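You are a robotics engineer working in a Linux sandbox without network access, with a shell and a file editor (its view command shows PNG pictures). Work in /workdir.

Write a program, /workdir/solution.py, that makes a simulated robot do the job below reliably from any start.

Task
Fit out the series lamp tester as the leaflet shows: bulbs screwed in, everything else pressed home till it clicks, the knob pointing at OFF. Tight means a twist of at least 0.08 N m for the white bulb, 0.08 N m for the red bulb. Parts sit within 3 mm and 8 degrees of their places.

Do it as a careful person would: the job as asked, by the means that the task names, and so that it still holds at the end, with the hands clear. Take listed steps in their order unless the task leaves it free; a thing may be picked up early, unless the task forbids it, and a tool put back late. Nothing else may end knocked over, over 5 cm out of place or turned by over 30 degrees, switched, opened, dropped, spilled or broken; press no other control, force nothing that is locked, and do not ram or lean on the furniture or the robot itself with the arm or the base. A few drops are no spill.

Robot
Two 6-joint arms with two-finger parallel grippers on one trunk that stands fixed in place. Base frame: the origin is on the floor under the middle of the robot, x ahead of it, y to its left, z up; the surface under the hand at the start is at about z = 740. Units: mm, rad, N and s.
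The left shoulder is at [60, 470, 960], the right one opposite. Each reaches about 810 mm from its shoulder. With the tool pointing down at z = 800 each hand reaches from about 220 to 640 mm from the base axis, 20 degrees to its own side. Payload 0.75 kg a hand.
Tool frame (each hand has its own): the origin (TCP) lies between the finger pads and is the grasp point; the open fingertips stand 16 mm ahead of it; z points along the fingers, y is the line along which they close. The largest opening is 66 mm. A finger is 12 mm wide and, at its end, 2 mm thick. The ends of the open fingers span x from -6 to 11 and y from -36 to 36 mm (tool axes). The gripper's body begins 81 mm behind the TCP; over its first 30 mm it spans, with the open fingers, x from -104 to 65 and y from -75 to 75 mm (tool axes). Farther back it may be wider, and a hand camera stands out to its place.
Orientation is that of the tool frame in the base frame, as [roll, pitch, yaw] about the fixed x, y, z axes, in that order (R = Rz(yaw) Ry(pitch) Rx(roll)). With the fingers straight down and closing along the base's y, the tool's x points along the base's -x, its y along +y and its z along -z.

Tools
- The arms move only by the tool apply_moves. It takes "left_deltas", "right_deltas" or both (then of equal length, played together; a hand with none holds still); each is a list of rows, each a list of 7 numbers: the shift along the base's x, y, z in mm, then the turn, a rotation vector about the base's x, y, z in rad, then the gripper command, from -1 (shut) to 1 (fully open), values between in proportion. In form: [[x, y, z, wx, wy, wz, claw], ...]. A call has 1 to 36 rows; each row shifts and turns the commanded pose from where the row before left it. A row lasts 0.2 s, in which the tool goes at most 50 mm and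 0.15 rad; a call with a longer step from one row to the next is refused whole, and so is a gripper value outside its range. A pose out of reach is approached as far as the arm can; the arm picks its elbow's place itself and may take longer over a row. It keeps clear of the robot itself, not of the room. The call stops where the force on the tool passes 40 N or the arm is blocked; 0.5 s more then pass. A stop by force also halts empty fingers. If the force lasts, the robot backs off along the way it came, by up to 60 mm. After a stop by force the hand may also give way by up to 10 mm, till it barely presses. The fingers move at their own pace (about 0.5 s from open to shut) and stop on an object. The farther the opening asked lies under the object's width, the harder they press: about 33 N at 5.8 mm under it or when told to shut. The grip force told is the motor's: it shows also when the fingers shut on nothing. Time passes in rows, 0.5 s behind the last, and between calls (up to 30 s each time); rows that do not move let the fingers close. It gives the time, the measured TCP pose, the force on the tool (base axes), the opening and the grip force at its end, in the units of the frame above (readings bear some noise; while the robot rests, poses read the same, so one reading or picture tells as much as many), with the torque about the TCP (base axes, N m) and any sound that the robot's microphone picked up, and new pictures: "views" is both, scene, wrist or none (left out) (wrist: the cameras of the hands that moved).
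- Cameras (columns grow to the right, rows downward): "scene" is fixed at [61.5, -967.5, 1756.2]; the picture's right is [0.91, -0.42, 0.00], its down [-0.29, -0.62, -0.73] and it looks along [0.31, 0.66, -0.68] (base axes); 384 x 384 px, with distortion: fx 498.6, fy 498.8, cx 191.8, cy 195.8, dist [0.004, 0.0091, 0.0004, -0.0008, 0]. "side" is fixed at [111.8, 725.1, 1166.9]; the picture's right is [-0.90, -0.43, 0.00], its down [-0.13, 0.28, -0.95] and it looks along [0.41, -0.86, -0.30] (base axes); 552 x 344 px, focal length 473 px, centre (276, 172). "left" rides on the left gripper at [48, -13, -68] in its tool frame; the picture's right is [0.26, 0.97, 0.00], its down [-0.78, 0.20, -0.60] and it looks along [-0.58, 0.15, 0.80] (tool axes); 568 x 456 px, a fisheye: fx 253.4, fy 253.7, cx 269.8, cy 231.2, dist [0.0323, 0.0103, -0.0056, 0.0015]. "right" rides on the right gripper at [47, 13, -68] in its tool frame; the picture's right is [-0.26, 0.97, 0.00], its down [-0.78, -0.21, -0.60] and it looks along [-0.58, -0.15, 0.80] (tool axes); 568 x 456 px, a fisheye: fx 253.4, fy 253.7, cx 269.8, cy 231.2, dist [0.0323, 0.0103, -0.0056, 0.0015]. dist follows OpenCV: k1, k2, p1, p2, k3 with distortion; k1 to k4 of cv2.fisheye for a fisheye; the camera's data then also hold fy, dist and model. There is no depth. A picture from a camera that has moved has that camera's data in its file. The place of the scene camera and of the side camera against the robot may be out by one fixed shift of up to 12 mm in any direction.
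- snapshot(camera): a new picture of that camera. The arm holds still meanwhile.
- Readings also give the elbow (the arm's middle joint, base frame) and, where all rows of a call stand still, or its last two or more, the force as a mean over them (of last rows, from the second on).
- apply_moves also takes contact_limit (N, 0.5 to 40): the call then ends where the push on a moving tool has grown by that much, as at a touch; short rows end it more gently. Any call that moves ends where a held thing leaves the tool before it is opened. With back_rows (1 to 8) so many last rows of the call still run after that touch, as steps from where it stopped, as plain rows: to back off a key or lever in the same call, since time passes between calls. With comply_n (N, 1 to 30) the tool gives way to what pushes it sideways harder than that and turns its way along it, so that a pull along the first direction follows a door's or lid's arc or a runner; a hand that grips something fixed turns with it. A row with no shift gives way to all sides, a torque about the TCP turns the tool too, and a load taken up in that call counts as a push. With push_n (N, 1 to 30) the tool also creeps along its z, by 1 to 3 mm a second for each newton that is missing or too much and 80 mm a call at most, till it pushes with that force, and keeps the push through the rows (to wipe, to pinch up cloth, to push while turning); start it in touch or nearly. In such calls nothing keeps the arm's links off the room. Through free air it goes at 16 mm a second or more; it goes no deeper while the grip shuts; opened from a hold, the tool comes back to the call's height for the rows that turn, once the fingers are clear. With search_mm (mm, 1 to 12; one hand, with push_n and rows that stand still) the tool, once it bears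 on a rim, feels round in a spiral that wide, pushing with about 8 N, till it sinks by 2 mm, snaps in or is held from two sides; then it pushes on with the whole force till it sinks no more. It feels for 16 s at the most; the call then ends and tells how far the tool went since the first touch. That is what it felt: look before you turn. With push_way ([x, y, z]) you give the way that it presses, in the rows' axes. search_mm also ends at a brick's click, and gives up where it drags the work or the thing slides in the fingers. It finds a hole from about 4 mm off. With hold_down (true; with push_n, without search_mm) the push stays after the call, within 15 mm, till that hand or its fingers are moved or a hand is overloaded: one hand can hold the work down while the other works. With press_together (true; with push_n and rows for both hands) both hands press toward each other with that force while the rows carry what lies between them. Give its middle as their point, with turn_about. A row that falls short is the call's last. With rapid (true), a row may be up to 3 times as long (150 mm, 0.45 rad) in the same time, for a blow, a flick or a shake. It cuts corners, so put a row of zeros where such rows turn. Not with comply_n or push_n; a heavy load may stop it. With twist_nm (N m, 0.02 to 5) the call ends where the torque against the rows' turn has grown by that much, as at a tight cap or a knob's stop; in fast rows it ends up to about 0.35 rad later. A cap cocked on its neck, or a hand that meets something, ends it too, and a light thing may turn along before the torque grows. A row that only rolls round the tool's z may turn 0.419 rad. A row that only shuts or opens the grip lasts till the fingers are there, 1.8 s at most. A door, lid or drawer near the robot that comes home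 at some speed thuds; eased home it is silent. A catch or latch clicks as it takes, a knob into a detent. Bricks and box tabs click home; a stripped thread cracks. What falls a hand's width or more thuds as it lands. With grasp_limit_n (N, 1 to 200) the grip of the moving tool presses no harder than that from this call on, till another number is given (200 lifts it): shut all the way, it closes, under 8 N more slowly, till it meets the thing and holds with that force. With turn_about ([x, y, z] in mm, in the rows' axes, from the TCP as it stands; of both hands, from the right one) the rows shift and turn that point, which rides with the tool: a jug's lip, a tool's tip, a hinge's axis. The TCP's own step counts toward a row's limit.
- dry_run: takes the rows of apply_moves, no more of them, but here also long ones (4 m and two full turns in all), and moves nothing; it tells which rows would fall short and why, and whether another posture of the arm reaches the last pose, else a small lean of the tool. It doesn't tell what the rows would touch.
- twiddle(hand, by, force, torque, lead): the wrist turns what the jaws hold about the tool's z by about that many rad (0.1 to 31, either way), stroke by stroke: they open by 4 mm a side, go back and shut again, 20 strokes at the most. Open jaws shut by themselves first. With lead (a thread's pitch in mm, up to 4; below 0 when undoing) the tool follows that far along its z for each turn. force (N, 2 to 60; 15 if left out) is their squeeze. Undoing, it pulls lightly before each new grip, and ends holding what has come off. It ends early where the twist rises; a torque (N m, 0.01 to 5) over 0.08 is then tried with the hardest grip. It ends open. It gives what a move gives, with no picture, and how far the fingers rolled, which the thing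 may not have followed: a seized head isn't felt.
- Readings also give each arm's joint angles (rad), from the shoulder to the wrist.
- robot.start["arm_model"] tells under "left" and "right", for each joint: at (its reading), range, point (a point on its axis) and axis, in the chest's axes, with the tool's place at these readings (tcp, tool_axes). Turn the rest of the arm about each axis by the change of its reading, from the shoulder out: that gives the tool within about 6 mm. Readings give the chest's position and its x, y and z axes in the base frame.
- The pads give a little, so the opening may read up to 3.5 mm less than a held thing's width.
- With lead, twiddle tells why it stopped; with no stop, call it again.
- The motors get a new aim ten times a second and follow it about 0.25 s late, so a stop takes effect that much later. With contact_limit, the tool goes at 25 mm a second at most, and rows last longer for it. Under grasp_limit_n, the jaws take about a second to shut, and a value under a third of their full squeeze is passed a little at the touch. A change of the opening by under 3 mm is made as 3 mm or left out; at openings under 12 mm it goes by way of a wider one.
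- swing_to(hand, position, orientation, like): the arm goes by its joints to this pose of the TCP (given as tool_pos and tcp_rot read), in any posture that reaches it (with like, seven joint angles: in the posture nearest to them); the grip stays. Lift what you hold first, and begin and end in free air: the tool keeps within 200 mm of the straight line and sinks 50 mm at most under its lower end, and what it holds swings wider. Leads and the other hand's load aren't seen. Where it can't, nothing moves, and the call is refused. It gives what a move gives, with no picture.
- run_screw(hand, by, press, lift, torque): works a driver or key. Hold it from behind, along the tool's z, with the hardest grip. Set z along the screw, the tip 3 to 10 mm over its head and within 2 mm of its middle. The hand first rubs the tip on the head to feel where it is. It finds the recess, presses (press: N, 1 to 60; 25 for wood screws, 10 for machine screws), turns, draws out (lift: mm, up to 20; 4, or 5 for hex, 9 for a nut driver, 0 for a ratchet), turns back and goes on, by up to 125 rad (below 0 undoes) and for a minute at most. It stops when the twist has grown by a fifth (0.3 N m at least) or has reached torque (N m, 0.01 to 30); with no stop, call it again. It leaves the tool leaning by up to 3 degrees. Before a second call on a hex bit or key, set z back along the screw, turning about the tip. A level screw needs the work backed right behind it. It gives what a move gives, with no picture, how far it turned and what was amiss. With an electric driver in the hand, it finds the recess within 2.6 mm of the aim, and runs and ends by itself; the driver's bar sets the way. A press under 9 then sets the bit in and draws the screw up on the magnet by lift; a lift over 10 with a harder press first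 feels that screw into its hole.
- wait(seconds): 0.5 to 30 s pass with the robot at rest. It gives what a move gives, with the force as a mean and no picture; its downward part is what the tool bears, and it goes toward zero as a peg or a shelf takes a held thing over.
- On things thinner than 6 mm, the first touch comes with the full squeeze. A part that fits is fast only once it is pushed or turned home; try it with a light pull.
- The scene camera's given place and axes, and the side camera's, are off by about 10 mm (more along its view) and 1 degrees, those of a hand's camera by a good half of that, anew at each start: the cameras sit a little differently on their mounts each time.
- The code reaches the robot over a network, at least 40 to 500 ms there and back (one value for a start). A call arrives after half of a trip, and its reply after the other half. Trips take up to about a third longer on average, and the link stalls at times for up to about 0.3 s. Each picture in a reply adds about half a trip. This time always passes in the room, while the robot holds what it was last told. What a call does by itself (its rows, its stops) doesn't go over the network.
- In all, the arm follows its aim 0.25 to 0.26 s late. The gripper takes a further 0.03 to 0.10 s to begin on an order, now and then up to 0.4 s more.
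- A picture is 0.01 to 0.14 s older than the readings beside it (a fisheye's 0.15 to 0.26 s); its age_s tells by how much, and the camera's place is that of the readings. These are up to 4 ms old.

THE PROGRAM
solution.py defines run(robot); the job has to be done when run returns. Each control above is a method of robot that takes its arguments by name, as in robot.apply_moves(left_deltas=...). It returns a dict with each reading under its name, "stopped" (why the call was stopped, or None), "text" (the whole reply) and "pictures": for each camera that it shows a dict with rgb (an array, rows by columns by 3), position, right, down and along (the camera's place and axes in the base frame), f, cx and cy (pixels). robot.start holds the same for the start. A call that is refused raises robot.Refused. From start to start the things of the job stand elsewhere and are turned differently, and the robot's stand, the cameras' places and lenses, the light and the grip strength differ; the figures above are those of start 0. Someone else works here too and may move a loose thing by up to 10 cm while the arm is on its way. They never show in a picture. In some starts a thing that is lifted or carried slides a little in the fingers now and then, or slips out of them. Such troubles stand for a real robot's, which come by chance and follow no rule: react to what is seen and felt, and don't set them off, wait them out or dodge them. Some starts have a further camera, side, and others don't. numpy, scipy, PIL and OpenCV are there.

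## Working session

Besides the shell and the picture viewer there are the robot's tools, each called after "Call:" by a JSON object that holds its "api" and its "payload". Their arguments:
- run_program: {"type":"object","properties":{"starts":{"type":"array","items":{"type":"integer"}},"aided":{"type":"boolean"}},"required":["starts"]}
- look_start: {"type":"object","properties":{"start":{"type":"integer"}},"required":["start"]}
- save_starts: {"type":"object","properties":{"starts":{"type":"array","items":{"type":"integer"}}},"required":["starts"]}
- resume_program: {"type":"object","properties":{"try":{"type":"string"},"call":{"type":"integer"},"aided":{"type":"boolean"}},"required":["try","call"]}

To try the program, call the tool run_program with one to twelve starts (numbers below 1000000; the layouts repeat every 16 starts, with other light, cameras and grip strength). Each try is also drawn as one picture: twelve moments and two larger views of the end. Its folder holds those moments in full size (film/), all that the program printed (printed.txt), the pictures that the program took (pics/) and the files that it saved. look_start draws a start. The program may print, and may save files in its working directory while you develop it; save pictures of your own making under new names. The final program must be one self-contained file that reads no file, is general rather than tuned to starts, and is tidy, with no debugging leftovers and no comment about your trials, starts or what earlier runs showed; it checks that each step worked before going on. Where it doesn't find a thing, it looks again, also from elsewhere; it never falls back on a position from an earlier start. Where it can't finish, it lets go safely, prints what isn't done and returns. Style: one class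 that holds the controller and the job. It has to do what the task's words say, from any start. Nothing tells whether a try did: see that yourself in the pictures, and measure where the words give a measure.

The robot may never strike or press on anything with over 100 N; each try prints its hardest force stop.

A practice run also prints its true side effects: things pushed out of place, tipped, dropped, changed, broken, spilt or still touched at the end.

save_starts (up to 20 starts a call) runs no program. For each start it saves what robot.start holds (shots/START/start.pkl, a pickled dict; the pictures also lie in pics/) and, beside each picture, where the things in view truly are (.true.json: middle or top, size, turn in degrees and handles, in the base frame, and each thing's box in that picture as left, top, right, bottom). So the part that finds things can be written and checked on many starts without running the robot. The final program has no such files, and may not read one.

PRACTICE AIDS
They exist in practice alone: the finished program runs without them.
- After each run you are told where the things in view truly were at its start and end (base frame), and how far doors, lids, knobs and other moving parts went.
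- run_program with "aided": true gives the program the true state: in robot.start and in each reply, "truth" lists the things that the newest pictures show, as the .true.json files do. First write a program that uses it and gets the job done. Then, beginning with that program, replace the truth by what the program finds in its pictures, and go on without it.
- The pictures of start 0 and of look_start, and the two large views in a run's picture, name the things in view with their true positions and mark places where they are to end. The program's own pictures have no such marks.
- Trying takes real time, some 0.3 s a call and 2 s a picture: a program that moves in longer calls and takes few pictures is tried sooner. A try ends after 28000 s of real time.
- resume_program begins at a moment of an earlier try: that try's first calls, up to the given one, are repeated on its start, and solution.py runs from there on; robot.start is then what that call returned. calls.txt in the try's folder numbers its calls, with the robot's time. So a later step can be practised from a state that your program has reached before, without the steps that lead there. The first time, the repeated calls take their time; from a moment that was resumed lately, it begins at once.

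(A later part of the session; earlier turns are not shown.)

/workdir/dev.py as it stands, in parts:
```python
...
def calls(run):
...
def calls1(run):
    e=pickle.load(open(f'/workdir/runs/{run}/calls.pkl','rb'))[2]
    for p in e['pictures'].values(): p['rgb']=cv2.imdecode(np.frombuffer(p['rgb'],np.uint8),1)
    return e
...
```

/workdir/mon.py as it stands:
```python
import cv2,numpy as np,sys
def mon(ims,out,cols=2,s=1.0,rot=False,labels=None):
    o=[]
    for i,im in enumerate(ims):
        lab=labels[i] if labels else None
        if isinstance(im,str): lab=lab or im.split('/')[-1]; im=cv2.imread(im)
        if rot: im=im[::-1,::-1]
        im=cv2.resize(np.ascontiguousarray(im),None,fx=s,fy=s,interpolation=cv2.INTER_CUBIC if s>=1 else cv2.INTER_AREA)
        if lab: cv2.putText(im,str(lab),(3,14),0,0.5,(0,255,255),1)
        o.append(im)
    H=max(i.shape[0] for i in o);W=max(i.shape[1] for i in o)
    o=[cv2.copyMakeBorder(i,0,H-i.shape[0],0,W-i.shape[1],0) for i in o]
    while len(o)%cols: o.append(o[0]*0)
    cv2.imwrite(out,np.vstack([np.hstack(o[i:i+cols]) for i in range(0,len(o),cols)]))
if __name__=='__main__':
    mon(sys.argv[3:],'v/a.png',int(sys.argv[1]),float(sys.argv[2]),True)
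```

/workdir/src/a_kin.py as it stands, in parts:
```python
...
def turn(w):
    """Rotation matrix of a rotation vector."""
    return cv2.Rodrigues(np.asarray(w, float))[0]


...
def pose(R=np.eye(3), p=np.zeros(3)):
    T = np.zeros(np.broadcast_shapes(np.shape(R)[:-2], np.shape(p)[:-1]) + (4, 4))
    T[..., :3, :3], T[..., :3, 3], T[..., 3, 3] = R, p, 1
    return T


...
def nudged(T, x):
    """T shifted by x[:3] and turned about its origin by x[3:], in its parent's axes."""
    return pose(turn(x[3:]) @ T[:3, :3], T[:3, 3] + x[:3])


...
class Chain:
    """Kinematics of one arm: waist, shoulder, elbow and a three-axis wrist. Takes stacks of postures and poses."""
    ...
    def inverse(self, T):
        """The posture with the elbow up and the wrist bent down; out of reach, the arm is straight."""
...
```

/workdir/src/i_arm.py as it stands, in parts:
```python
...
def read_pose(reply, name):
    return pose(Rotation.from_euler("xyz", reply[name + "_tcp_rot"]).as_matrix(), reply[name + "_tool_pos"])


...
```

Call:
{"api": "resume_program", "payload": {"try": "012_start0", "call": 69, "aided": true}}

```text
start 0: the program ran to its end; ended at 487 s after 250 calls; force stops 1, the hardest at 51 N; side effects: none; picture: runs/013_start0/film.png
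truly, at the start (base frame, mm): white bulb middle [590.0, 219.0, 769.0], turned 25.0 degrees; red bulb middle [674.0, 241.0, 768.0], turned 176.0 degrees; china fuse carrier middle [670.0, -437.0, 757.0], turned -90.0 degrees; china fuse carrier middle [630.0, -365.0, 768.0], turned -90.0 degrees; yellow test capacitor middle [476.0, 186.0, 762.0], turned -76.0 degrees; blue test capacitor middle [415.0, 66.0, 760.0], turned 128.0 degrees; green test capacitor middle [389.0, 131.0, 757.0], turned 4.0 degrees; black shorting link middle [625.0, -310.0, 768.0], turned 12.0 degrees; black shorting link middle [444.0, -431.0, 753.0], turned -1.0 degrees; black shorting link middle [598.0, -407.0, 755.0], turned 175.0 degrees; regulator knob middle [501.0, -359.0, 758.0], turned -144.0 degrees; orange neon lens middle [526.0, -438.0, 748.0], turned 96.0 degrees; series lamp tester middle [560.0, -65.0, 782.0], turned -90.0 degrees; tester job board middle [560.0, -65.0, 753.0], turned -90.0 degrees
truly, at the end (base frame, mm): white bulb middle [590.0, 219.0, 769.0], turned 25.0 degrees; red bulb middle [674.0, 242.0, 769.0], turned 175.0 degrees; china fuse carrier middle [670.0, -437.0, 757.0], turned -90.0 degrees; china fuse carrier middle [614.0, -136.0, 806.0], turned 89.0 degrees; yellow test capacitor middle [476.0, 186.0, 762.0], turned -76.0 degrees; blue test capacitor middle [414.0, 66.0, 760.0], turned 127.0 degrees; green test capacitor middle [389.0, 131.0, 757.0], turned 4.0 degrees; black shorting link middle [625.0, -309.0, 768.0], turned 12.0 degrees; black shorting link middle [443.0, -432.0, 753.0], turned 0.0 degrees; black shorting link middle [437.0, -1103.0, 746.0], turned -45.0 degrees; regulator knob middle [501.0, -358.0, 758.0], turned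 -144.0 degrees; orange neon lens middle [526.0, -438.0, 748.0], turned 96.0 degrees; eight-slot stator middle [530.0, -1080.0, 834.0], turned -90.0 degrees; bright starting coil middle [515.0, -920.0, 774.0], turned 0.0 degrees; dark running coil middle [515.0, -870.0, 774.0], turned 0.0 degrees
tle #273 foot [ -79.3 -976.8  433.8] rot [ -7.2 124.  115. ] F [ 0.1 -1.  -3.4] gap 32.0  
  settle #276 foot [ -82.9 -983.6  438.7] rot [ -4.8 124.4 111.4] F [-1.3  1.3 -4.5] gap 32.0  
  touch #277 foot [ -92.3 -996.3  429.8] rot [ 10.6 127.7 111.3] F [ 0.6  0.1 -2.7] gap 32.0  
  push #278 foot [ -94.2 -993.3  438.4] rot [ 11.3 128.2 110.8] F [-0.1  0.  -3.5] gap 32.0  
  up #280 foot [ -96.4 -991.4  440.9] rot [ 13.6 129.9 109.5] F [ 1.8 -4.1  3.7] gap 32.0  
-- (0, -2)
  settle #284 foot [ -80.9 -949.4  392.5] rot [ -62.8 -124.9  -79. ] F [ 0.4 -1.   0.7] gap 32.0  
  settle #286 foot [ -86.3 -957.   385.9] rot [ -56.6 -125.   -88.6] F [ 1.5 -4.7  4.5] gap 32.0  
  settle #288 foot [   1.8 -904.4  327.3] rot [ -43.  -122.   -79.9] F [ 0.   0.6 -1. ] gap 32.0  
  touch #289 foot [  -0.9 -908.6  332.6] rot [ -37.  -126.   -76.3] F [ 2.4 -3.1  3.7] gap 32.0  
  push #291 foot [ -12.8 -916.4  340.5] rot [ -36.  -127.   -76.4] F [-1.9  2.7 -4. ] gap 32.0  
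  up #292 foot [  44.7 -878.3  137.2] rot [ -44.3 -104.3  -74.5] F [-3.4  4.  -2.5] gap 32.0 stopped in row 8 (right hand): the arm was blocked; the commanded pose 
-- (0, 0)
  settle #294 foot [  43.8 -878.   134.9] rot [ -44.4 -103.9  -74.5] F [-0.2 -1.3  0.6] gap 32.0  
  settle #296 foot [  43.8 -878.1  135.1] rot [ -44.4 -103.9  -74.5] F [-0.1 -0.2  0.1] gap 32.0  
  settle #298 foot [  33.  -898.5  121.6] rot [ -43.5 -105.2  -75.2] F [ 0.3  0.  -2.2] gap 32.0  
  touch #299 foot [  33.2 -899.4  118.3] rot [ -43.4 -105.5  -74. ] F [ 0.5 -0.1 -2.2] gap 32.0  
  push #301 foot [   7.  -889.4  115.2] rot [-58.  -93.  -81.9] F [ 4.9 -4.3  2.4] gap 32.0  
  up #302 foot [ -78.4 -892.2   81.8] rot [-60.5 -74.7 -80. ] F [-1.4  2.1 -1.2] gap 32.0 stopped in row 7 (right hand): the arm was blocked; the commanded pose 
in hand [-0.03 -0.02  0.39  0.    0.01 -0.  ] 0.37 0.0
push #311 foot [-152.9 -962.2  152. ] rot [-50.7 -90.3 -65.9] F [ 1.1 -4.4  3.7] gap 32.0  
push 8 #312 foot [-148.5 -972.7  104.6] rot [-58.7 -85.9 -63.3] F [ 0.8 -1.4  1.3] gap 32.0  
push 12 #313 foot [-133.8 -967.9  106.8] rot [-53.1 -89.3 -56.6] F [ 0.4 -0.5  1. ] gap 32.0  
push 16 #314 foot [-133.6 -967.8  106.6] rot [-53.1 -89.3 -56.6] F [ 0.4 -0.1  2. ] gap 32.0  
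relax #315 foot [-133.6 -967.8  106.4] rot [-53.  -89.4 -56.5] F [ 0.8 -0.8  1.3] gap 32.0  
in hand [-0.15 -0.13  0.41  0.    0.    0.  ] 0.53 0.0
open #317 foot [-133.4 -968.1  105.4] rot [-53.1 -89.2 -56.5] F [-0.  -0.4  1.7] gap 40.8  thud
checkpoint 319
MB 266 cpu 4
```

```bash
cd /workdir; cat $(ls -dt runs/* | head -1)/printed.txt | cut -c1-160
```

```text
== fuse
True
right 22 [[ 0.5   0.   -0.87]
 [-5.67 -0.    9.81]] True
before the grip [-0.09 -0.02 -0.14 -0.01 -0.01 -0.  ] 0.9
at the grip [-0.39 -0.01  0.94] 0.0034759886750934193
gap 20.7 22
in hand [-1.15 -0.57  0.23  0.    0.04  0.  ] 0.65 0.47
in hand [-0.51 -0.    0.38  0.    0.02  0.  ] 0.27 0.57
q [ 0.68  0.96  0.74 -0.33  1.07 -2.39]
in hand [ 0.52 -0.06 -0.2   0.   -0.    0.  ] 0.3 0.54
above #85 foot [ 1.6 -1.4 17.5] rot [ 0.2  0.2 -0.2] F [0.2 0.2 0.9] gap 20.7  
checkpoint 85
-- (0, 0)
  settle #86 foot [ 1.2 -3.  11.8] rot [-0.4 -0.2 -0.3] F [2.7 1.9 4.8] gap 20.7  
  settle #87 foot [ 0.4  1.3 17.9] rot [ 0.5  0.2 -0.1] F [ 0.1 -0.1 -2.2] gap 20.7  
  settle #88 foot [-0.9 -0.2 13.3] rot [0.1 0.3 0.3] F [ 6.7  5.3 -1.8] gap 20.7  
  touch #89 foot [ 0.1 -1.5 12. ] rot [-0.4 -0.1  0.1] F [-6.5 -5.3  2. ] gap 20.7  
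  push #90 foot [ 1.1 -0.7 11.6] rot [-0.3 -0.5  0. ] F [-0.1  0.7  9.9] gap 20.7  
  up #91 foot [-0.8 -0.2 12.5] rot [-0.1 -0.2 -0.2] F [ 2.9  2.2 -2.4] gap 20.7  
-- (0, 0)
  settle #92 foot [ 0.6  1.5 21.7] rot [ 0.  -0.3 -0.1] F [-0.7 -0.4 -2.3] gap 20.7  
  settle #93 foot [-1.9  1.4 11.7] rot [-0.   0.2  0.5] F [-0.4  0.4  3.4] gap 20.7  
  settle #94 foot [-0.2 -0.8 16.7] rot [-0.1  0.3 -0. ] F [-6.  -4.8 -0.1] gap 20.7  
  touch #95 foot [ 2.5  0.8 14. ] rot [ 0.4 -0.3 -0.1] F [0.6 0.3 1.1] gap 20.7  
  push #96 foot [0.9 1.  9.5] rot [ 0.1 -0.2  0.2] F [-2.9 -1.2  6.5] gap 20.7  
  up #97 foot [ 0.5  0.1 15.5] rot [ 0.1 -0.1 -0.1] F [ 0.2  0.1 -2.3] gap 20.7  
-- (1, 0)
  settle #98 foot [ 2.3  1.2 16.8] rot [ 0.3 -0.4 -0.1] F [-3.3 -2.7  0.4] gap 20.7  
  settle #99 foot [-0.  -0.5 12.3] rot [-0.3  0.2 -0. ] F [0.2 0.2 0.6] gap 20.7  
  settle #100 foot [ 2.   1.5 18.4] rot [-0.  -0.1  0.5] F [ 0.6  0.6 -2.2] gap 20.7  
  touch #101 foot [-0.1  0.7  8.8] rot [ 0.1 -0.   0.2] F [-1.3 -0.6  1.3] gap 20.7  
  push #102 foot [0.2 1.1 8.3] rot [ 0.1 -0.1 -0.2] F [0.7 1.4 4.7] gap 20.7  
  up #103 foot [-0.1  0.5 12.7] rot [ 0.3 -0.  -0.4] F [ 5.3  4.4 -3.9] gap 20.7  
-- (-1, 0)
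  settle #104 foot [-1.8 -1.7 12.8] rot [-0.4  0.4 -0.1] F [ 6.6  5.1 -2.3] gap 20.7  
  settle #105 foot [-2.3 -1.6 13. ] rot [-0.3  0.5 -0. ] F [ 2.4  2.1 -2.1] gap 20.7  
  settle #106 foot [ 1.5  0.2 17.5] rot [ 0.2 -0.6  0.1] F [ 7.8  6.  -2. ] gap 20.7  
  touch #107 foot [ 0.5 -0.1 14.8] rot [ 0.1 -0.4  0.2] F [0.9 0.9 0.8] gap 20.7  
  push #108 foot [-1.5  0.8  9.9] rot [ 0.  -0.   0.4] F [-1.5 -1.3  2.8] gap 20.7  
  up #109 foot [-1.9  0.4 14.6] rot [-0.   0.3 -0.1] F [ 0.   0.3 -2.6] gap 20.7  
-- (0, 1)
  settle #110 foot [ 0.9  1.7 18.7] rot [ 0.1 -0.4  0.2] F [-6.3 -5.  -0.5] gap 20.7  
  settle #111 foot [ 0.7  2.3 17.7] rot [ 0.3 -0.2 -0.1] F [-3.1 -2.6  0.5] gap 20.7  
  settle #112 foot [-2.7 -0.1 11.7] rot [-0.3  0.6 -0.1] F [-3.6 -2.8  0.9] gap 20.7  
  touch #113 foot [ 0.7  2.8 12.3] rot [ 0.3 -0.4  0.3] F [-0.9 -0.8  0.6] gap 20.7  
  push #114 foot [ 1.4  3.  11.8] rot [ 0.2 -0.6  0.5] F [0.1 0.9 7.6] gap 20.7  
  up #115 foot [-1.2  1.1 12.3] rot [-0.2  0.1  0.5] F [ 1.5  1.5 -3. ] gap 20.7  
-- (0, -1)
  settle #116 foot [ 0.5 -1.  15.8] rot [-0.  -0.1 -0. ] F [ 5.6  4.7 -2.2] gap 20.7  
  touch #117 foot [ 2.1  0.5 15.9] rot [ 0.4 -0.5  0.2] F [0.  0.2 1. ] gap 20.7  
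  push #118 foot [ 1.5 -0.8 11.6] rot [ 0.  -0.3 -0.2] F [-4.7 -3.5  4.2] gap 20.7  
  up #119 foot [ 1.3 -0.8 16.8] rot [ 0.2 -0.3 -0.4] F [ 2.5  2.6 -2.6] gap 20.7  
-- (2, 0)
  settle #120 foot [ 2.2  1.5 18. ] rot [0.1 0.2 0.1] F [-7.1 -4.9 -0.4] gap 20.7  
  settle #121 foot [ 2.1 -0.2 12.8] rot [-0.2 -0.2  0.4] F [ 7.5  6.2 -1.7] gap 20.7  
  settle #122 foot [ 1.3  1.3 18.4] rot [ 0.4  0.2 -0.1] F [ 0.3  0.  -2.8] gap 20.7  
  touch #123 foot [ 2.7  0.2 12.6] rot [ 0.1 -0.2  0.3] F [1.2 0.8 0.6] gap 20.7  
  push #124 foot [ 2.8  0.5 11.7] rot [-0.3 -0.6  0.2] F [-2.  -0.9  6.9] gap 20.7  
  up #125 foot [ 0.3  0.1 12.7] rot [-0.4  0.   0.2] F [ 1.7  1.7 -2.6] gap 20.7  
-- (-2, 0)
  settle #126 foot [-1.5  0.8 15.1] rot [0.2 0.  0.1] F [ 6.3  5.1 -2.1] gap 20.7  
  settle #127 foot [-0.4 -1.3 15.5] rot [-0.1 -0.4 -0. ] F [ 7.7  6.6 -1.4] gap 20.7  
  settle #128 foot [-2.1 -1.5 15.6] rot [ 0.   0.  -0.3] F [-5.4 -4.7 -0.3] gap 20.7  
  touch #129 foot [-2.1 -0.7 12. ] rot [ 0.1  0.1 -0.2] F [-6.4 -4.8  1.2] gap 20.7  
  push #130 foot [-1.5  1.   9.7] rot [ 0.2 -0.1  0. ] F [-2.8 -2.   3.7] gap 20.7  
  up #131 foot [-2.5 -0.9 14.1] rot [ 0.   0.3 -0.1] F [ 0.4  0.8 -3. ] gap 20.7  
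-- (0, 2)
  settle #132 foot [ 1.9  1.5 17.7] rot [ 0.  -0.1 -0.2] F [-6.3 -5.1 -0.2] gap 20.7  
  settle #133 foot [ 0.7  0.8 12.9] rot [-0.1 -0.1  0.2] F [ 7.5  5.5 -1.8] gap 20.7  
  settle #134 foot [-0.3  3.3 17.8] rot [ 0.5  0.2 -0.2] F [ 2.3  1.8 -2.3] gap 20.7  
  touch #135 foot [ 0.5  1.1 11. ] rot [-0.1 -0.3  0.2] F [-1.  -1.1  0.8] gap 20.7  
  push #136 foot [0.2 1.2 8.5] rot [-0.2 -0.3  0.1] F [ 0.1 -0.3  4.7] gap 20.7  
  up #137 foot [-1.8  1.  11.9] rot [-0.5  0.2  0.2] F [ 0.9  1.2 -3.1] gap 20.7  
-- (0, -2)
  settle #138 foot [-0.5  0.5 17.1] rot [ 0.2 -0.2  0.2] F [ 7.7  6.3 -1.8] gap 20.7  
  settle #139 foot [-0.5 -1.  16.8] rot [ 0. -0.  0.] F [-4.7 -3.4 -0. ] gap 20.7  
  settle #140 foot [ 0.3 -2.4 15.6] rot [ 0.1  0.1 -0.1] F [-0.8 -0.4  0.6] gap 20.7  
  touch #141 foot [ 1.3 -1.6 11.9] rot [ 0.2 -0.3  0.1] F [1.  0.8 0.8] gap 20.7  
  push #142 foot [ 1.7 -1.5 11.5] rot [ 0.1 -0.7  0.1] F [-2.7 -1.5  7.4] gap 20.7  
  up #143 foot [ 1.3 -2.  14.1] rot [-0.  -0.5  0.1] F [ 4.3  3.5 -2.6] gap 20.7  
-- (0, 0)
  settle #144 foot [ 0.1 -0.9 17.2] rot [-0.1  0.3 -0.2] F [-6.4 -5.2 -0.1] gap 20.7  
  settle #145 foot [-1.7  0.7 10.1] rot [-0.2  0.2  0.5] F [1.  0.7 0.4] gap 20.7  
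  settle #146 foot [ 2.5 -1.4 18.9] rot [-0.  -0.3 -0.3] F [ 0.3  0.5 -2.2] gap 20.7  
  touch #147 foot [ 1.4 -0.3 13.5] rot [ 0.2 -0.1 -0.3] F [1.  0.5 1.1] gap 20.7  
  push #148 foot [ 1.  -0.6 11.7] rot [ 0.  -0.4 -0.1] F [-2.1 -1.6  8.3] gap 20.7  
  up #149 foot [-1.  -1.6 12.5] rot [-0.2  0.2 -0.3] F [ 2.2  1.7 -2.9] gap 20.7  
in hand [ 0.23 -0.05 -0.21 -0.   -0.01 -0.  ] 0.31 0.54
push #154 foot [-0.3 -0.6 11.8] rot [-0.2  0.   0.2] F [-5.  -3.6  8.5] gap 20.7  
push 8 #155 foot [ 0.1 -0.2 11.5] rot [-0.3 -0.4 -0.1] F [-7.1 -4.  17.1] gap 20.7  
push 12 #156 foot [ 0.4 -0.2 11.3] rot [-0.3 -0.7  0.1] F [-4.5 -1.5 20.8] gap 20.7  
push 16 #157 foot [ 0.3  0.1 11.1] rot [-0.4 -0.6  0.1] F [-5.9 -3.2 21.7] gap 20.7  
relax #158 foot [ 1.   0.8 14.2] rot [-0.4 -0.7 -0.1] F [-1.9 -1.5  0.1] gap 20.7  
in hand [ 0.09  0.02 -0.05 -0.    0.   -0.  ] 0.34 0.53
open #160 foot [ 0.6  0.3 14.2] rot [-0.7 -0.6 -0.1] F [-1.8 -1.2 -0.3] gap 29.9  
checkpoint 162
== link
True
right 33 [[-0.97  0.   -0.26]
 [14.24 -0.    4.69]] True
before the grip [-0.15 -0.23 -0.06 -0.   -0.01 -0.01] 0.58
at the grip [-0.28 -0.96 -0.14] 0.004449109163100167
gap 32.0 33
in hand [ 0.25 -0.72 -0.39  0.01 -0.01  0.02] 0.58 0.6
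in hand [ 0.04 -0.11  0.25  0.    0.01  0.  ] 0.56 0.67
q [0.41 1.19 0.49 0.65 2.2  1.19]
in hand [-0.03  0.06  0.03  0.   -0.   -0.  ] 0.46 0.68
above #179 foot [-137.4 -114.9   16.5] rot [ -9.9 -10.   -9.9] F [ 7.9  3.2 -2.5] gap 32.0  
checkpoint 179
-- (0, 0)
  settle #180 foot [-137.3 -115.1   16.3] rot [ -9.7 -10.   -9.8] F [ 1.4  0.3 -1.4] gap 32.0  
  settle #181 foot [-142.1 -122.1   19.1] rot [-5.6 -9.9 -6.6] F [11.1  0.   5.4] gap 32.0  
  settle #182 foot [-148.4 -123.5   21. ] rot [-5.7 -9.4 -5.5] F [16.6 -5.9 13.4] gap 32.0  
  touch #183 foot [-148.3 -122.2   23.9] rot [-2.5 -8.  -6.4] F [ 20.6 -11.7  28.4] gap 32.0  
  push #185 foot [-165.8 -130.4   28.3] rot [-3.  -6.6 -2.6] F [-10.5 -20.6  29.3] gap 32.0  
  up #186 foot [-164.9 -130.9   28.1] rot [-2.4 -7.2 -1.8] F [-1.3 -1.  -0.4] gap 32.0 stopped in row 2 (right hand): the force on the tool passed its limit  
-- (0, 0)
  settle #187 foot [-165.1 -130.8   28.2] rot [-2.5 -7.1 -1.8] F [-5.2 -3.1  1.2] gap 32.0  
  settle #188 foot [-205.8 -178.4    9.6] rot [-0.  -9.  13.5] F [ 2.2 -1.3 -0.4] gap 32.0  
  settle #189 foot [-178.1 -172.7   13.3] rot [-0.9 -7.1 12.8] F [-16.4 -16.1   6.4] gap 32.0  
  touch #190 foot [-184.  -184.    10.2] rot [ 3.2 -7.5 16.7] F [ 8.7 -3.8 -3.5] gap 32.0  
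  push #192 foot [-240.  -213.    68.8] rot [25.5  5.7 14.4] F [-4.3 -1.5  0.6] gap 32.0  
  up #193 foot [-239.8 -212.4   67.8] rot [25.7  5.8 14.4] F [-3.9 -1.6  0.5] gap 32.0  
-- (1, 0)
  settle #194 foot [-280.6 -194.7   13.3] rot [  5.  -10.2  16.7] F [ 3.2  1.5 -2.4] gap 32.0  
  settle #195 foot [-265.3 -215.7   19.4] rot [ -0.1 -10.9  19.2] F [ 3.6  1.8 -2.8] gap 32.0  
  settle #196 foot [-263.5 -219.3   19. ] rot [ 0.8 -9.  19.8] F [ 1.4  0.5 -1.4] gap 32.0  
  touch #197 foot [-261.2 -219.    17. ] rot [ 2.5 -9.3 17.9] F [ 0.7  0.6 -1.1] gap 32.0  
  push #199 foot [-383.4 -606.1  436.8] rot [-71.1 -85.3  60.4] F [ 0.9 -1.2  1.4] gap 32.0  
  up #200 foot [-293.2 -825.4  806.7] rot [-140.9  -59.1   78.6] F [-1.7  3.7 -1. ] gap 32.0  
-- (-1, 0)
  settle #203 foot [-353.1 -977.2  517.4] rot [-126.8   21.3   82.5] F [-0.1  1.3  0.8] gap 32.0  
  settle #206 foot [ -345.  -1005.5   412.1] rot [-100.2   46.5   76.8] F [-0.6  1.4 -0.3] gap 32.0  
  settle #209 foot [-361.7 -956.1  387.1] rot [-107.4   57.2   66.1] F [ 2.3 -6.6 -0.8] gap 32.0  
  touch #210 foot [-362.9 -954.8  395.3] rot [-107.3   58.2   65. ] F [-2.3  8.9  0. ] gap 32.0  
  push #212 foot [-373.2 -941.8  428.8] rot [-110.2   55.5   56. ] F [-2.4  7.8  0.6] gap 32.0  
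  up #213 foot [-375.7 -941.   425.3] rot [-109.7   55.5   54.3] F [-0.7  3.6  0.5] gap 32.0  
-- (0, 1)
  settle #216 foot [-340.7 -925.2  416.9] rot [-108.1   66.2   64.9] F [ 1.5 -1.6  1.8] gap 32.0  
  settle #219 foot [-377.9 -937.7  423.1] rot [-106.6   60.8   57.5] F [ 3.2 -8.9 -1.5] gap 32.0  
  settle #222 foot [-396.1 -924.6  436.5] rot [-111.3   61.4   51.6] F [-2.   8.4  0.7] gap 32.0  
  touch #223 foot [-394.5 -928.1  428.2] rot [-109.7   61.5   52.3] F [ 1.5 -3.9 -1.3] gap 32.0  
  push #225 foot [-394.2 -929.   428.8] rot [-109.4   61.4   52.4] F [ 0.9 -5.4 -0.5] gap 32.0  
  up #226 foot [-394.6 -928.   431.2] rot [-109.8   61.6   52.2] F [-1.1  6.6 -0.8] gap 32.0  
-- (0, -1)
  settle #229 foot [-220.5 -928.1  477.6] rot [-81.8  86.5 112. ] F [  2.6 -10.6  -0.1] gap 32.0  
  settle #232 foot [ -275.6 -1016.7   553.2] rot [-58.6  60.7  99.9] F [-2.3  7.8 -1.7] gap 32.0  
  settle #235 foot [ -277.9 -1031.7   507.7] rot [-59.8  70.8  95.3] F [ 1.2 -5.5  3.5] gap 32.0  
  touch #236 foot [ -276.3 -1027.9   510.9] rot [-60.3  71.7  95.5] F [ 0.7 -4.5  2.2] gap 32.0  
  push #238 foot [ -277.1 -1028.9   511.2] rot [-60.8  70.4  95.8] F [-0.1 -3.4  1.4] gap 32.0  
  up #240 foot [ -277.1 -1028.5   511.7] rot [-60.8  70.4  95.8] F [-0.  -3.1  0.6] gap 32.0  
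-- (2, 0)
  settle #243 foot [-190.7 -995.8  507.5] rot [-35.3 104.5 104.6] F [ 0.8 -1.3 -2.9] gap 32.0  
  settle #246 foot [-192.9 -997.4  511.1] rot [-34.3 105.7 100.9] F [-1.1  3.2 -3.6] gap 32.0  
  settle #249 foot [-194.  -989.5  526. ] rot [-34.8 106.7  99.6] F [ 0.3 -3.5  3.4] gap 32.0  
  touch #250 foot [-194.8 -988.7  527. ] rot [-34.9 107.   98.9] F [ 0.9 -4.1  3.7] gap 32.0  
  push #252 foot [-196.3 -985.7  529.9] rot [-36.7 104.8 104.1] F [-0.   0.7 -2.6] gap 32.0  
  up #254 foot [-198.7 -981.4  540.8] rot [-36.7 105.8 102.6] F [ 0.6 -2.   1.9] gap 32.0  
-- (-2, 0)
  settle #257 foot [-199.9 -993.5  532.3] rot [-34.6 103.6 101.9] F [-0.3  3.4 -4.5] gap 32.0  
  settle #260 foot [-199.4 -993.3  532.8] rot [-33.9 104.3 101.7] F [-1.2  1.1 -4.9] gap 32.0  
  settle #263 foot [-204.6 -983.6  554. ] rot [-34.6 106.3  96.6] F [-0.4 -1.   1.5] gap 32.0  
  touch #264 foot [-203.4 -983.2  552.7] rot [-34.1 107.1  96.5] F [-0.2 -1.4  1.5] gap 32.0  
  push #265 foot [-215.6 -989.2  555.1] rot [-33.2 106.   95.7] F [ 0.3  3.6 -5.3] gap 32.0  
  up #267 foot [-168.5 -966.6  452.9] rot [-60.2  97.1 106.6] F [ 0.3 -4.3  2.2] gap 32.0  
-- (0, 2)
  settle #270 foot [-150.5 -978.3  431.4] rot [-50.5 100.1 112.8] F [-0.4  2.1 -4. ] gap 32.0  
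  settle #273 foot [ -79.3 -976.8  433.8] rot [ -7.2 124.  115. ] F [ 0.1 -1.  -3.4] gap 32.0  
  settle #276 foot [ -82.9 -983.6  438.7] rot [ -4.8 124.4 111.4] F [-1.3  1.3 -4.5] gap 32.0  
  touch #277 foot [ -92.3 -996.3  429.8] rot [ 10.6 127.7 111.3] F [ 0.6  0.1 -2.7] gap 32.0  
  push #278 foot [ -94.2 -993.3  438.4] rot [ 11.3 128.2 110.8] F [-0.1  0.  -3.5] gap 32.0  
  up #280 foot [ -96.4 -991.4  440.9] rot [ 13.6 129.9 109.5] F [ 1.8 -4.1  3.7] gap 32.0  
-- (0, -2)
  settle #284 foot [ -80.9 -949.4  392.5] rot [ -62.8 -124.9  -79. ] F [ 0.4 -1.   0.7] gap 32.0  
  settle #286 foot [ -86.3 -957.   385.9] rot [ -56.6 -125.   -88.6] F [ 1.5 -4.7  4.5] gap 32.0  
  settle #288 foot [   1.8 -904.4  327.3] rot [ -43.  -122.   -79.9] F [ 0.   0.6 -1. ] gap 32.0  
  touch #289 foot [  -0.9 -908.6  332.6] rot [ -37.  -126.   -76.3] F [ 2.4 -3.1  3.7] gap 32.0  
  push #291 foot [ -12.8 -916.4  340.5] rot [ -36.  -127.   -76.4] F [-1.9  2.7 -4. ] gap 32.0  
  up #292 foot [  44.7 -878.3  137.2] rot [ -44.3 -104.3  -74.5] F [-3.4  4.  -2.5] gap 32.0 stopped in row 8 (right hand): the arm was blocked; the commanded p
-- (0, 0)
  settle #294 foot [  43.8 -878.   134.9] rot [ -44.4 -103.9  -74.5] F [-0.2 -1.3  0.6] gap 32.0  
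  settle #296 foot [  43.8 -878.1  135.1] rot [ -44.4 -103.9  -74.5] F [-0.1 -0.2  0.1] gap 32.0  
  settle #298 foot [  33.  -898.5  121.6] rot [ -43.5 -105.2  -75.2] F [ 0.3  0.  -2.2] gap 32.0  
  touch #299 foot [  33.2 -899.4  118.3] rot [ -43.4 -105.5  -74. ] F [ 0.5 -0.1 -2.2] gap 32.0  
  push #301 foot [   7.  -889.4  115.2] rot [-58.  -93.  -81.9] F [ 4.9 -4.3  2.4] gap 32.0  
  up #302 foot [ -78.4 -892.2   81.8] rot [-60.5 -74.7 -80. ] F [-1.4  2.1 -1.2] gap 32.0 stopped in row 7 (right hand): the arm was blocked; the commanded pose
in hand [-0.03 -0.02  0.39  0.    0.01 -0.  ] 0.37 0.0
push #311 foot [-152.9 -962.2  152. ] rot [-50.7 -90.3 -65.9] F [ 1.1 -4.4  3.7] gap 32.0  
push 8 #312 foot [-148.5 -972.7  104.6] rot [-58.7 -85.9 -63.3] F [ 0.8 -1.4  1.3] gap 32.0  
push 12 #313 foot [-133.8 -967.9  106.8] rot [-53.1 -89.3 -56.6] F [ 0.4 -0.5  1. ] gap 32.0  
push 16 #314 foot [-133.6 -967.8  106.6] rot [-53.1 -89.3 -56.6] F [ 0.4 -0.1  2. ] gap 32.0  
relax #315 foot [-133.6 -967.8  106.4] rot [-53.  -89.4 -56.5] F [ 0.8 -0.8  1.3] gap 32.0  
in hand [-0.15 -0.13  0.41  0.    0.    0.  ] 0.53 0.0
open #317 foot [-133.4 -968.1  105.4] rot [-53.1 -89.2 -56.5] F [-0.  -0.4  1.7] gap 40.8  thud
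checkpoint 319
MB 266 cpu 4
```

```bash
cd /workdir; cat > t35.py <<'E'
from dev import *
C=[c for c in calls('013_start0') if c[0]!='note']; h='right'; s=calls1('012_start0'); ch=Chain(s['arm_model'][h],np.array(s['chest position']))
aim=read_pose(s,h)
for n,kw,o in [c for c in calls('012_start0') if c[0]!='note'][:70]:
    for r in kw.get(h+'_deltas',[]): aim=nudged(aim,np.array(r[:6]))
pa=pq=None
for i,(n,kw,o) in enumerate(C[:75]):
    if h+'_deltas' in kw:
        for r in kw[h+'_deltas']: aim=nudged(aim,np.array(r[:6]))
        T=pose(aim[:3,:3]@turn(np.array([-15,-12,1])*1e-3),aim[:3,3]+[-1,-1,7]); a=ch.inverse(T); q=np.array(o[h+'_joint angles'])[Chain.JOINTS]; q=ch.inverse(read_pose(o,h))
        if i>16: print(i+69,'da',''.join('%6.1f'%v for v in (a-pa)*1e3),' dq',''.join('%6.1f'%v for v in (q-pq)*1e3),' E',''.join('%6.1f'%v for v in (a-q)*1e3))
        pa,pq=a,q
E
python3 t35.py
```

```text
86 da   10.8  -0.5  11.2  -7.1  -9.0   5.9  dq    2.9   2.1  17.1 -18.1 -14.0  14.4  E    4.7 -19.0   8.3   4.8 -12.9   1.3
87 da    2.0 -29.1 -24.8  16.3  11.6 -14.3  dq    0.3  -2.1 -18.6  21.5  13.1 -13.7  E    6.4 -45.9   2.1  -0.4 -14.3   0.8
88 da    1.7  -1.2  27.7 -16.3 -12.9  11.1  dq    0.1  -1.9  18.7  -4.0 -12.5  -1.7  E    8.0 -45.1  11.2 -12.7 -14.8  13.6
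89 da   -1.4  33.7  -7.0  -5.4  -2.9   7.7  dq    1.7   3.2   0.6 -14.6  -1.2   9.4  E    4.9 -14.6   3.6  -3.5 -16.4  11.8
90 da    0.1  12.5  10.0   1.5  -2.3   2.1  dq    1.3   2.5  -1.6  -5.4  -4.9   6.1  E    3.6  -4.6  15.3   3.5 -13.8   7.9
91 da   -0.1 -45.1 -19.5   0.8  14.9  -7.0  dq    1.1  -5.3   5.7   5.0   2.4   2.9  E    2.5 -44.4 -10.0  -0.7  -1.3  -2.0
92 da   -5.4   0.9 -20.2  10.8  11.4 -13.9  dq   -0.0  -1.3 -28.0   7.1  24.2 -12.2  E   -2.9 -42.3  -2.1   3.0 -14.1  -3.7
93 da   -2.4  28.3  35.4   1.0 -22.2   1.0  dq   -0.4   1.9  27.7   4.2 -26.1  -4.0  E   -5.0 -15.8   5.6  -0.1 -10.1   1.2
94 da   -2.1   1.2 -27.3  -8.4  15.6  10.0  dq   -3.7  -0.2 -17.3   1.8  20.4  -0.6  E   -3.4 -14.4  -4.4 -10.4 -14.9  11.8
95 da    4.7   4.0  19.7  -3.4 -21.6   6.2  dq   -0.6   5.5   1.9  -4.0 -20.0   7.7  E    1.9 -15.9  13.4  -9.8 -16.5  10.2
96 da    0.1  12.5  10.1   1.5  -2.3   2.1  dq    2.5   2.3  10.0  -4.3  -7.6   1.5  E   -0.6  -5.8  13.4  -3.9 -11.2  10.8
97 da   -0.1 -45.1 -19.5   0.8  14.9  -7.0  dq   -0.5  -8.1  -5.1   2.3  15.4  -0.5  E   -0.2 -42.7  -1.0  -5.5 -11.8   4.3
98 da    0.0  33.7 -15.5   5.0   7.5  -8.5  dq   -0.6   4.9 -12.7   1.3   2.2  -1.4  E    0.4 -13.9  -3.7  -1.8  -6.5  -2.7
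99 da    0.0  -0.7  17.8   0.9   3.2  -4.2  dq    0.7   3.9   4.5  -0.8   4.9  -2.9  E   -0.3 -18.4   9.5  -0.0  -8.3  -4.1
100 da    0.0 -29.9 -19.3   2.2   2.0  -2.4  dq   -0.5  -0.6 -17.6   5.3   8.1 -14.2  E    0.2 -47.8   7.8  -3.1 -14.4   7.7
101 da   -0.6  28.1  32.6  -7.7 -22.2  19.2  dq    0.9  -0.3  32.5  -5.6 -28.6  17.2  E   -1.2 -19.4   7.9  -5.2  -8.0   9.8
102 da    0.1  12.5  10.1   1.5  -2.3   2.1  dq    1.1   3.5  -4.9  -3.0   2.3   8.6  E   -2.3 -10.4  22.9  -0.6 -12.6   3.3
103 da   -0.1 -45.1 -19.6   0.7  14.9  -7.0  dq   -1.1  -8.3   1.0   3.3   6.8  -0.2  E   -1.2 -47.2   2.3  -3.2  -4.5  -3.5
104 da    0.1  -6.9  12.6  -0.4   4.4 -10.1  dq   -0.3  -2.6   2.3   0.5  11.0 -10.4  E   -0.8 -51.5  12.7  -4.0 -11.1  -3.3
105 da   -0.0  -4.2   2.9   0.3 -12.1   8.7  dq   -0.4  -1.5   1.7   3.5  -0.1  -2.1  E   -0.5 -54.2  13.9  -7.1 -23.0   7.5
106 da    4.5  -2.6   1.2  -7.1  -8.1   4.7  dq    0.1  -6.6   4.5  -9.2 -19.0   6.0  E    3.9 -50.2  10.7  -5.0 -12.1   6.1
107 da   -1.7  36.1  -2.8   5.6   3.1   0.2  dq   -0.0   2.1   3.1   2.1  -0.5  -1.5  E    2.2 -16.3   4.8  -1.5  -8.5   7.9
108 da    0.1  12.5  10.0   1.5  -2.3   2.1  dq    2.2   6.0   3.1   2.0  -3.4  -0.4  E    0.1  -9.8  11.7  -1.9  -7.5  10.3
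109 da   -0.1 -45.2 -19.3   0.8  14.8  -7.0  dq    0.0  -1.9 -13.7   3.7  21.0   1.3  E    0.0 -53.0   6.1  -4.9 -13.7   2.0
110 da    0.0  34.1 -17.3  -4.7   2.7  -6.0  dq   -0.1   0.6 -11.6  -3.2  -0.2  -4.9  E    0.2 -19.4   0.4  -6.5 -10.8   1.0
111 da   -0.1   5.3   0.4   7.6   1.4   7.9  dq    0.2   3.4  -3.8   2.1   1.4   3.5  E   -0.1 -17.5   4.5  -0.9 -10.7   5.5
112 da    0.0   1.3  19.0  -0.3  -0.9  -7.2  dq   -0.1   3.9   7.8   2.9   6.5  -1.2  E    0.0 -20.1  15.8  -4.2 -18.2  -0.6
113 da   -0.5   2.6  -6.2  -7.8 -17.0   5.7  dq    0.6   0.5   2.6  -5.5 -23.4   2.2  E   -1.1 -17.9   7.0  -6.6 -11.8   2.9
114 da    0.1  12.5  10.1   1.5  -2.4   2.1  dq    0.1  -1.2   5.6  -3.7  -8.7  -1.3  E   -1.1  -4.3  11.5  -1.3  -5.5   6.3
115 da   -0.1 -45.0 -19.6   0.7  14.9  -7.0  dq   -0.7  -2.5  -0.8   6.3  16.5  -7.4  E   -0.5 -46.8  -7.3  -6.8  -7.0   6.6
116 da   -6.4  -5.9   9.8   0.2   3.6   8.6  dq   -3.2  -5.2  -0.9  -2.2   4.2   5.7  E   -3.7 -47.5   3.3  -4.5  -7.6   9.5
117 da    2.9  31.1   4.5  -0.6 -14.5   1.0  dq   -0.5  -0.3   2.8   0.0 -13.6   0.9  E   -0.2 -16.1   5.0  -5.1  -8.5   9.6
118 da    0.1  12.5  10.0   1.5  -2.3   2.1  dq    0.4   7.5  -1.7  -4.3   3.6   6.0  E   -0.5 -11.1  16.7   0.7 -14.4   5.7
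119 da   -0.1 -45.1 -19.4   0.8  14.8  -7.0  dq   -0.1  -7.7  -2.6   3.1   8.9   0.9  E   -0.5 -48.6  -0.0  -1.6  -8.4  -2.2
120 da    0.0  41.1 -26.1   7.5  11.7 -15.7  dq   -0.2  16.9 -39.3  12.5  24.7 -22.1  E   -0.2 -24.5  13.2  -6.6 -21.5   4.1
121 da   -0.0 -33.2  33.2 -12.5 -18.7  14.0  dq    0.5  -4.9  29.2 -13.5 -25.8   7.4  E   -0.8 -52.8  17.2  -5.6 -14.4  10.7
122 da   -0.1   1.2 -26.1  12.1  16.5   1.2  dq   -0.6  -2.7 -15.7  14.0  18.8  -0.1  E   -0.2 -48.9   6.8  -7.5 -16.7  11.9
123 da   -0.2  34.1  22.2 -12.5 -20.7   2.2  dq   -0.8   3.9  14.1 -10.1 -21.3   1.0  E    0.4 -18.6  15.0 -10.0 -16.1  13.1
124 da    0.1  12.5  10.1   1.5  -2.4   2.1  dq    3.8   3.0  -1.0 -12.2   0.2   8.7  E   -3.3  -9.2  26.1   3.8 -18.7   6.6
125 da   -0.1 -45.0 -19.8   0.7  15.0  -7.0  dq    0.2  -4.1   1.5   7.9  10.3  -5.6  E   -3.6 -50.1   4.9  -3.4 -14.1   5.1
126 da   -0.1 -18.6  35.5   4.8 -14.7  11.8  dq   -0.2 -15.7  22.4   6.6 -12.4   4.2  E   -3.5 -53.0  17.9  -5.2 -16.4  12.6
127 da    0.0  -2.2   4.9 -10.7  -0.2   3.9  dq   -0.5  -4.4   9.7 -11.8  -6.4   7.2  E   -3.0 -50.7  13.1  -4.1 -10.2   9.3
128 da    4.5  30.6 -17.8  12.2  10.3  -8.2  dq    0.1  -2.5   2.0   5.4   5.8   1.6  E    1.4 -17.6  -6.7   2.7  -5.7  -0.4
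129 da   -1.6   8.7   5.6  -3.4 -10.4   2.2  dq    0.2   7.7  -3.4   1.6  -3.2   0.4  E   -0.5 -16.6   2.3  -2.2 -12.9   1.3
130 da    0.1  12.5   9.9   1.5  -2.3   2.1  dq    1.1   4.8  -0.3  -0.7  -9.8  -0.2  E   -1.6  -8.9  12.6   0.0  -5.4   3.6
131 da   -0.1 -45.2 -19.1   0.8  14.7  -7.0  dq   -1.9  -6.9  -3.7   5.4  17.0  -6.3  E    0.2 -47.2  -2.9  -4.6  -7.7   2.8
132 da    5.4  44.2 -38.6  -5.2  13.8  -7.0  dq    0.5  18.6 -46.1  -2.3  21.2  -5.3  E    5.1 -21.6   4.6  -7.5 -15.0   1.2
133 da    1.9 -31.8  28.0   0.3 -13.2   7.2  dq    0.2  -3.7  23.6  -3.2 -19.2  -0.2  E    6.8 -49.7   9.1  -4.0  -9.0   8.6
134 da    1.6   1.2 -25.1   9.4  15.1   1.4  dq    1.2  -1.1 -15.9  12.3  15.7   1.0  E    7.2 -47.4  -0.2  -6.8  -9.7   9.0
135 da   -2.5  32.6  23.2 -13.5 -19.0   1.5  dq   -0.1   1.5  22.1 -15.6 -23.3   3.4  E    4.8 -16.3   0.8  -4.7  -5.4   7.1
136 da    0.1  12.5  10.1   1.6  -2.4   2.1  dq    1.3   4.0   1.0  -3.7  -2.7   5.3  E    3.5  -7.9  10.0   0.5  -5.0   3.8
137 da   -0.1 -45.0 -19.8   0.7  15.0  -7.0  dq    0.9  -3.3  -7.9   6.7  19.4  -8.2  E    2.5 -49.6  -1.9  -5.4  -9.4   5.0
138 da  -10.1 -15.6  28.1   6.1 -16.7   0.4  dq   -3.9 -18.6  21.1   3.4 -17.5  -0.3  E   -3.7 -46.6   5.0  -2.7  -8.6   5.7
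139 da   -3.3  31.7 -13.6  -0.1   6.7   0.2  dq   -1.3   2.7  -5.6  -0.1   8.6   0.0  E   -5.7 -17.7  -3.0  -2.8 -10.4   5.9
140 da   -1.9  -0.8  19.5  -0.1 -10.0   0.3  dq   -3.3   1.1   1.3   2.5  -1.9  -1.9  E   -4.4 -19.6  15.2  -5.4 -18.5   8.1
141 da    4.4   4.0   1.5  -7.2 -10.3   5.0  dq    0.3   1.7  11.8  -5.7 -21.3   4.8  E   -0.3 -17.2   4.9  -6.9  -7.5   8.2
142 da    0.1  12.5   9.9   1.5  -2.3   2.1  dq    1.9   0.1   3.0  -8.2  -4.1   7.0  E   -2.1  -4.9  11.9   2.8  -5.7   3.3
143 da   -0.1 -45.2 -19.1   0.8  14.7  -7.0  dq   -0.2  -3.3  -3.0   1.6   8.5  -3.5  E   -2.0 -46.7  -4.3   2.0   0.5  -0.1
```

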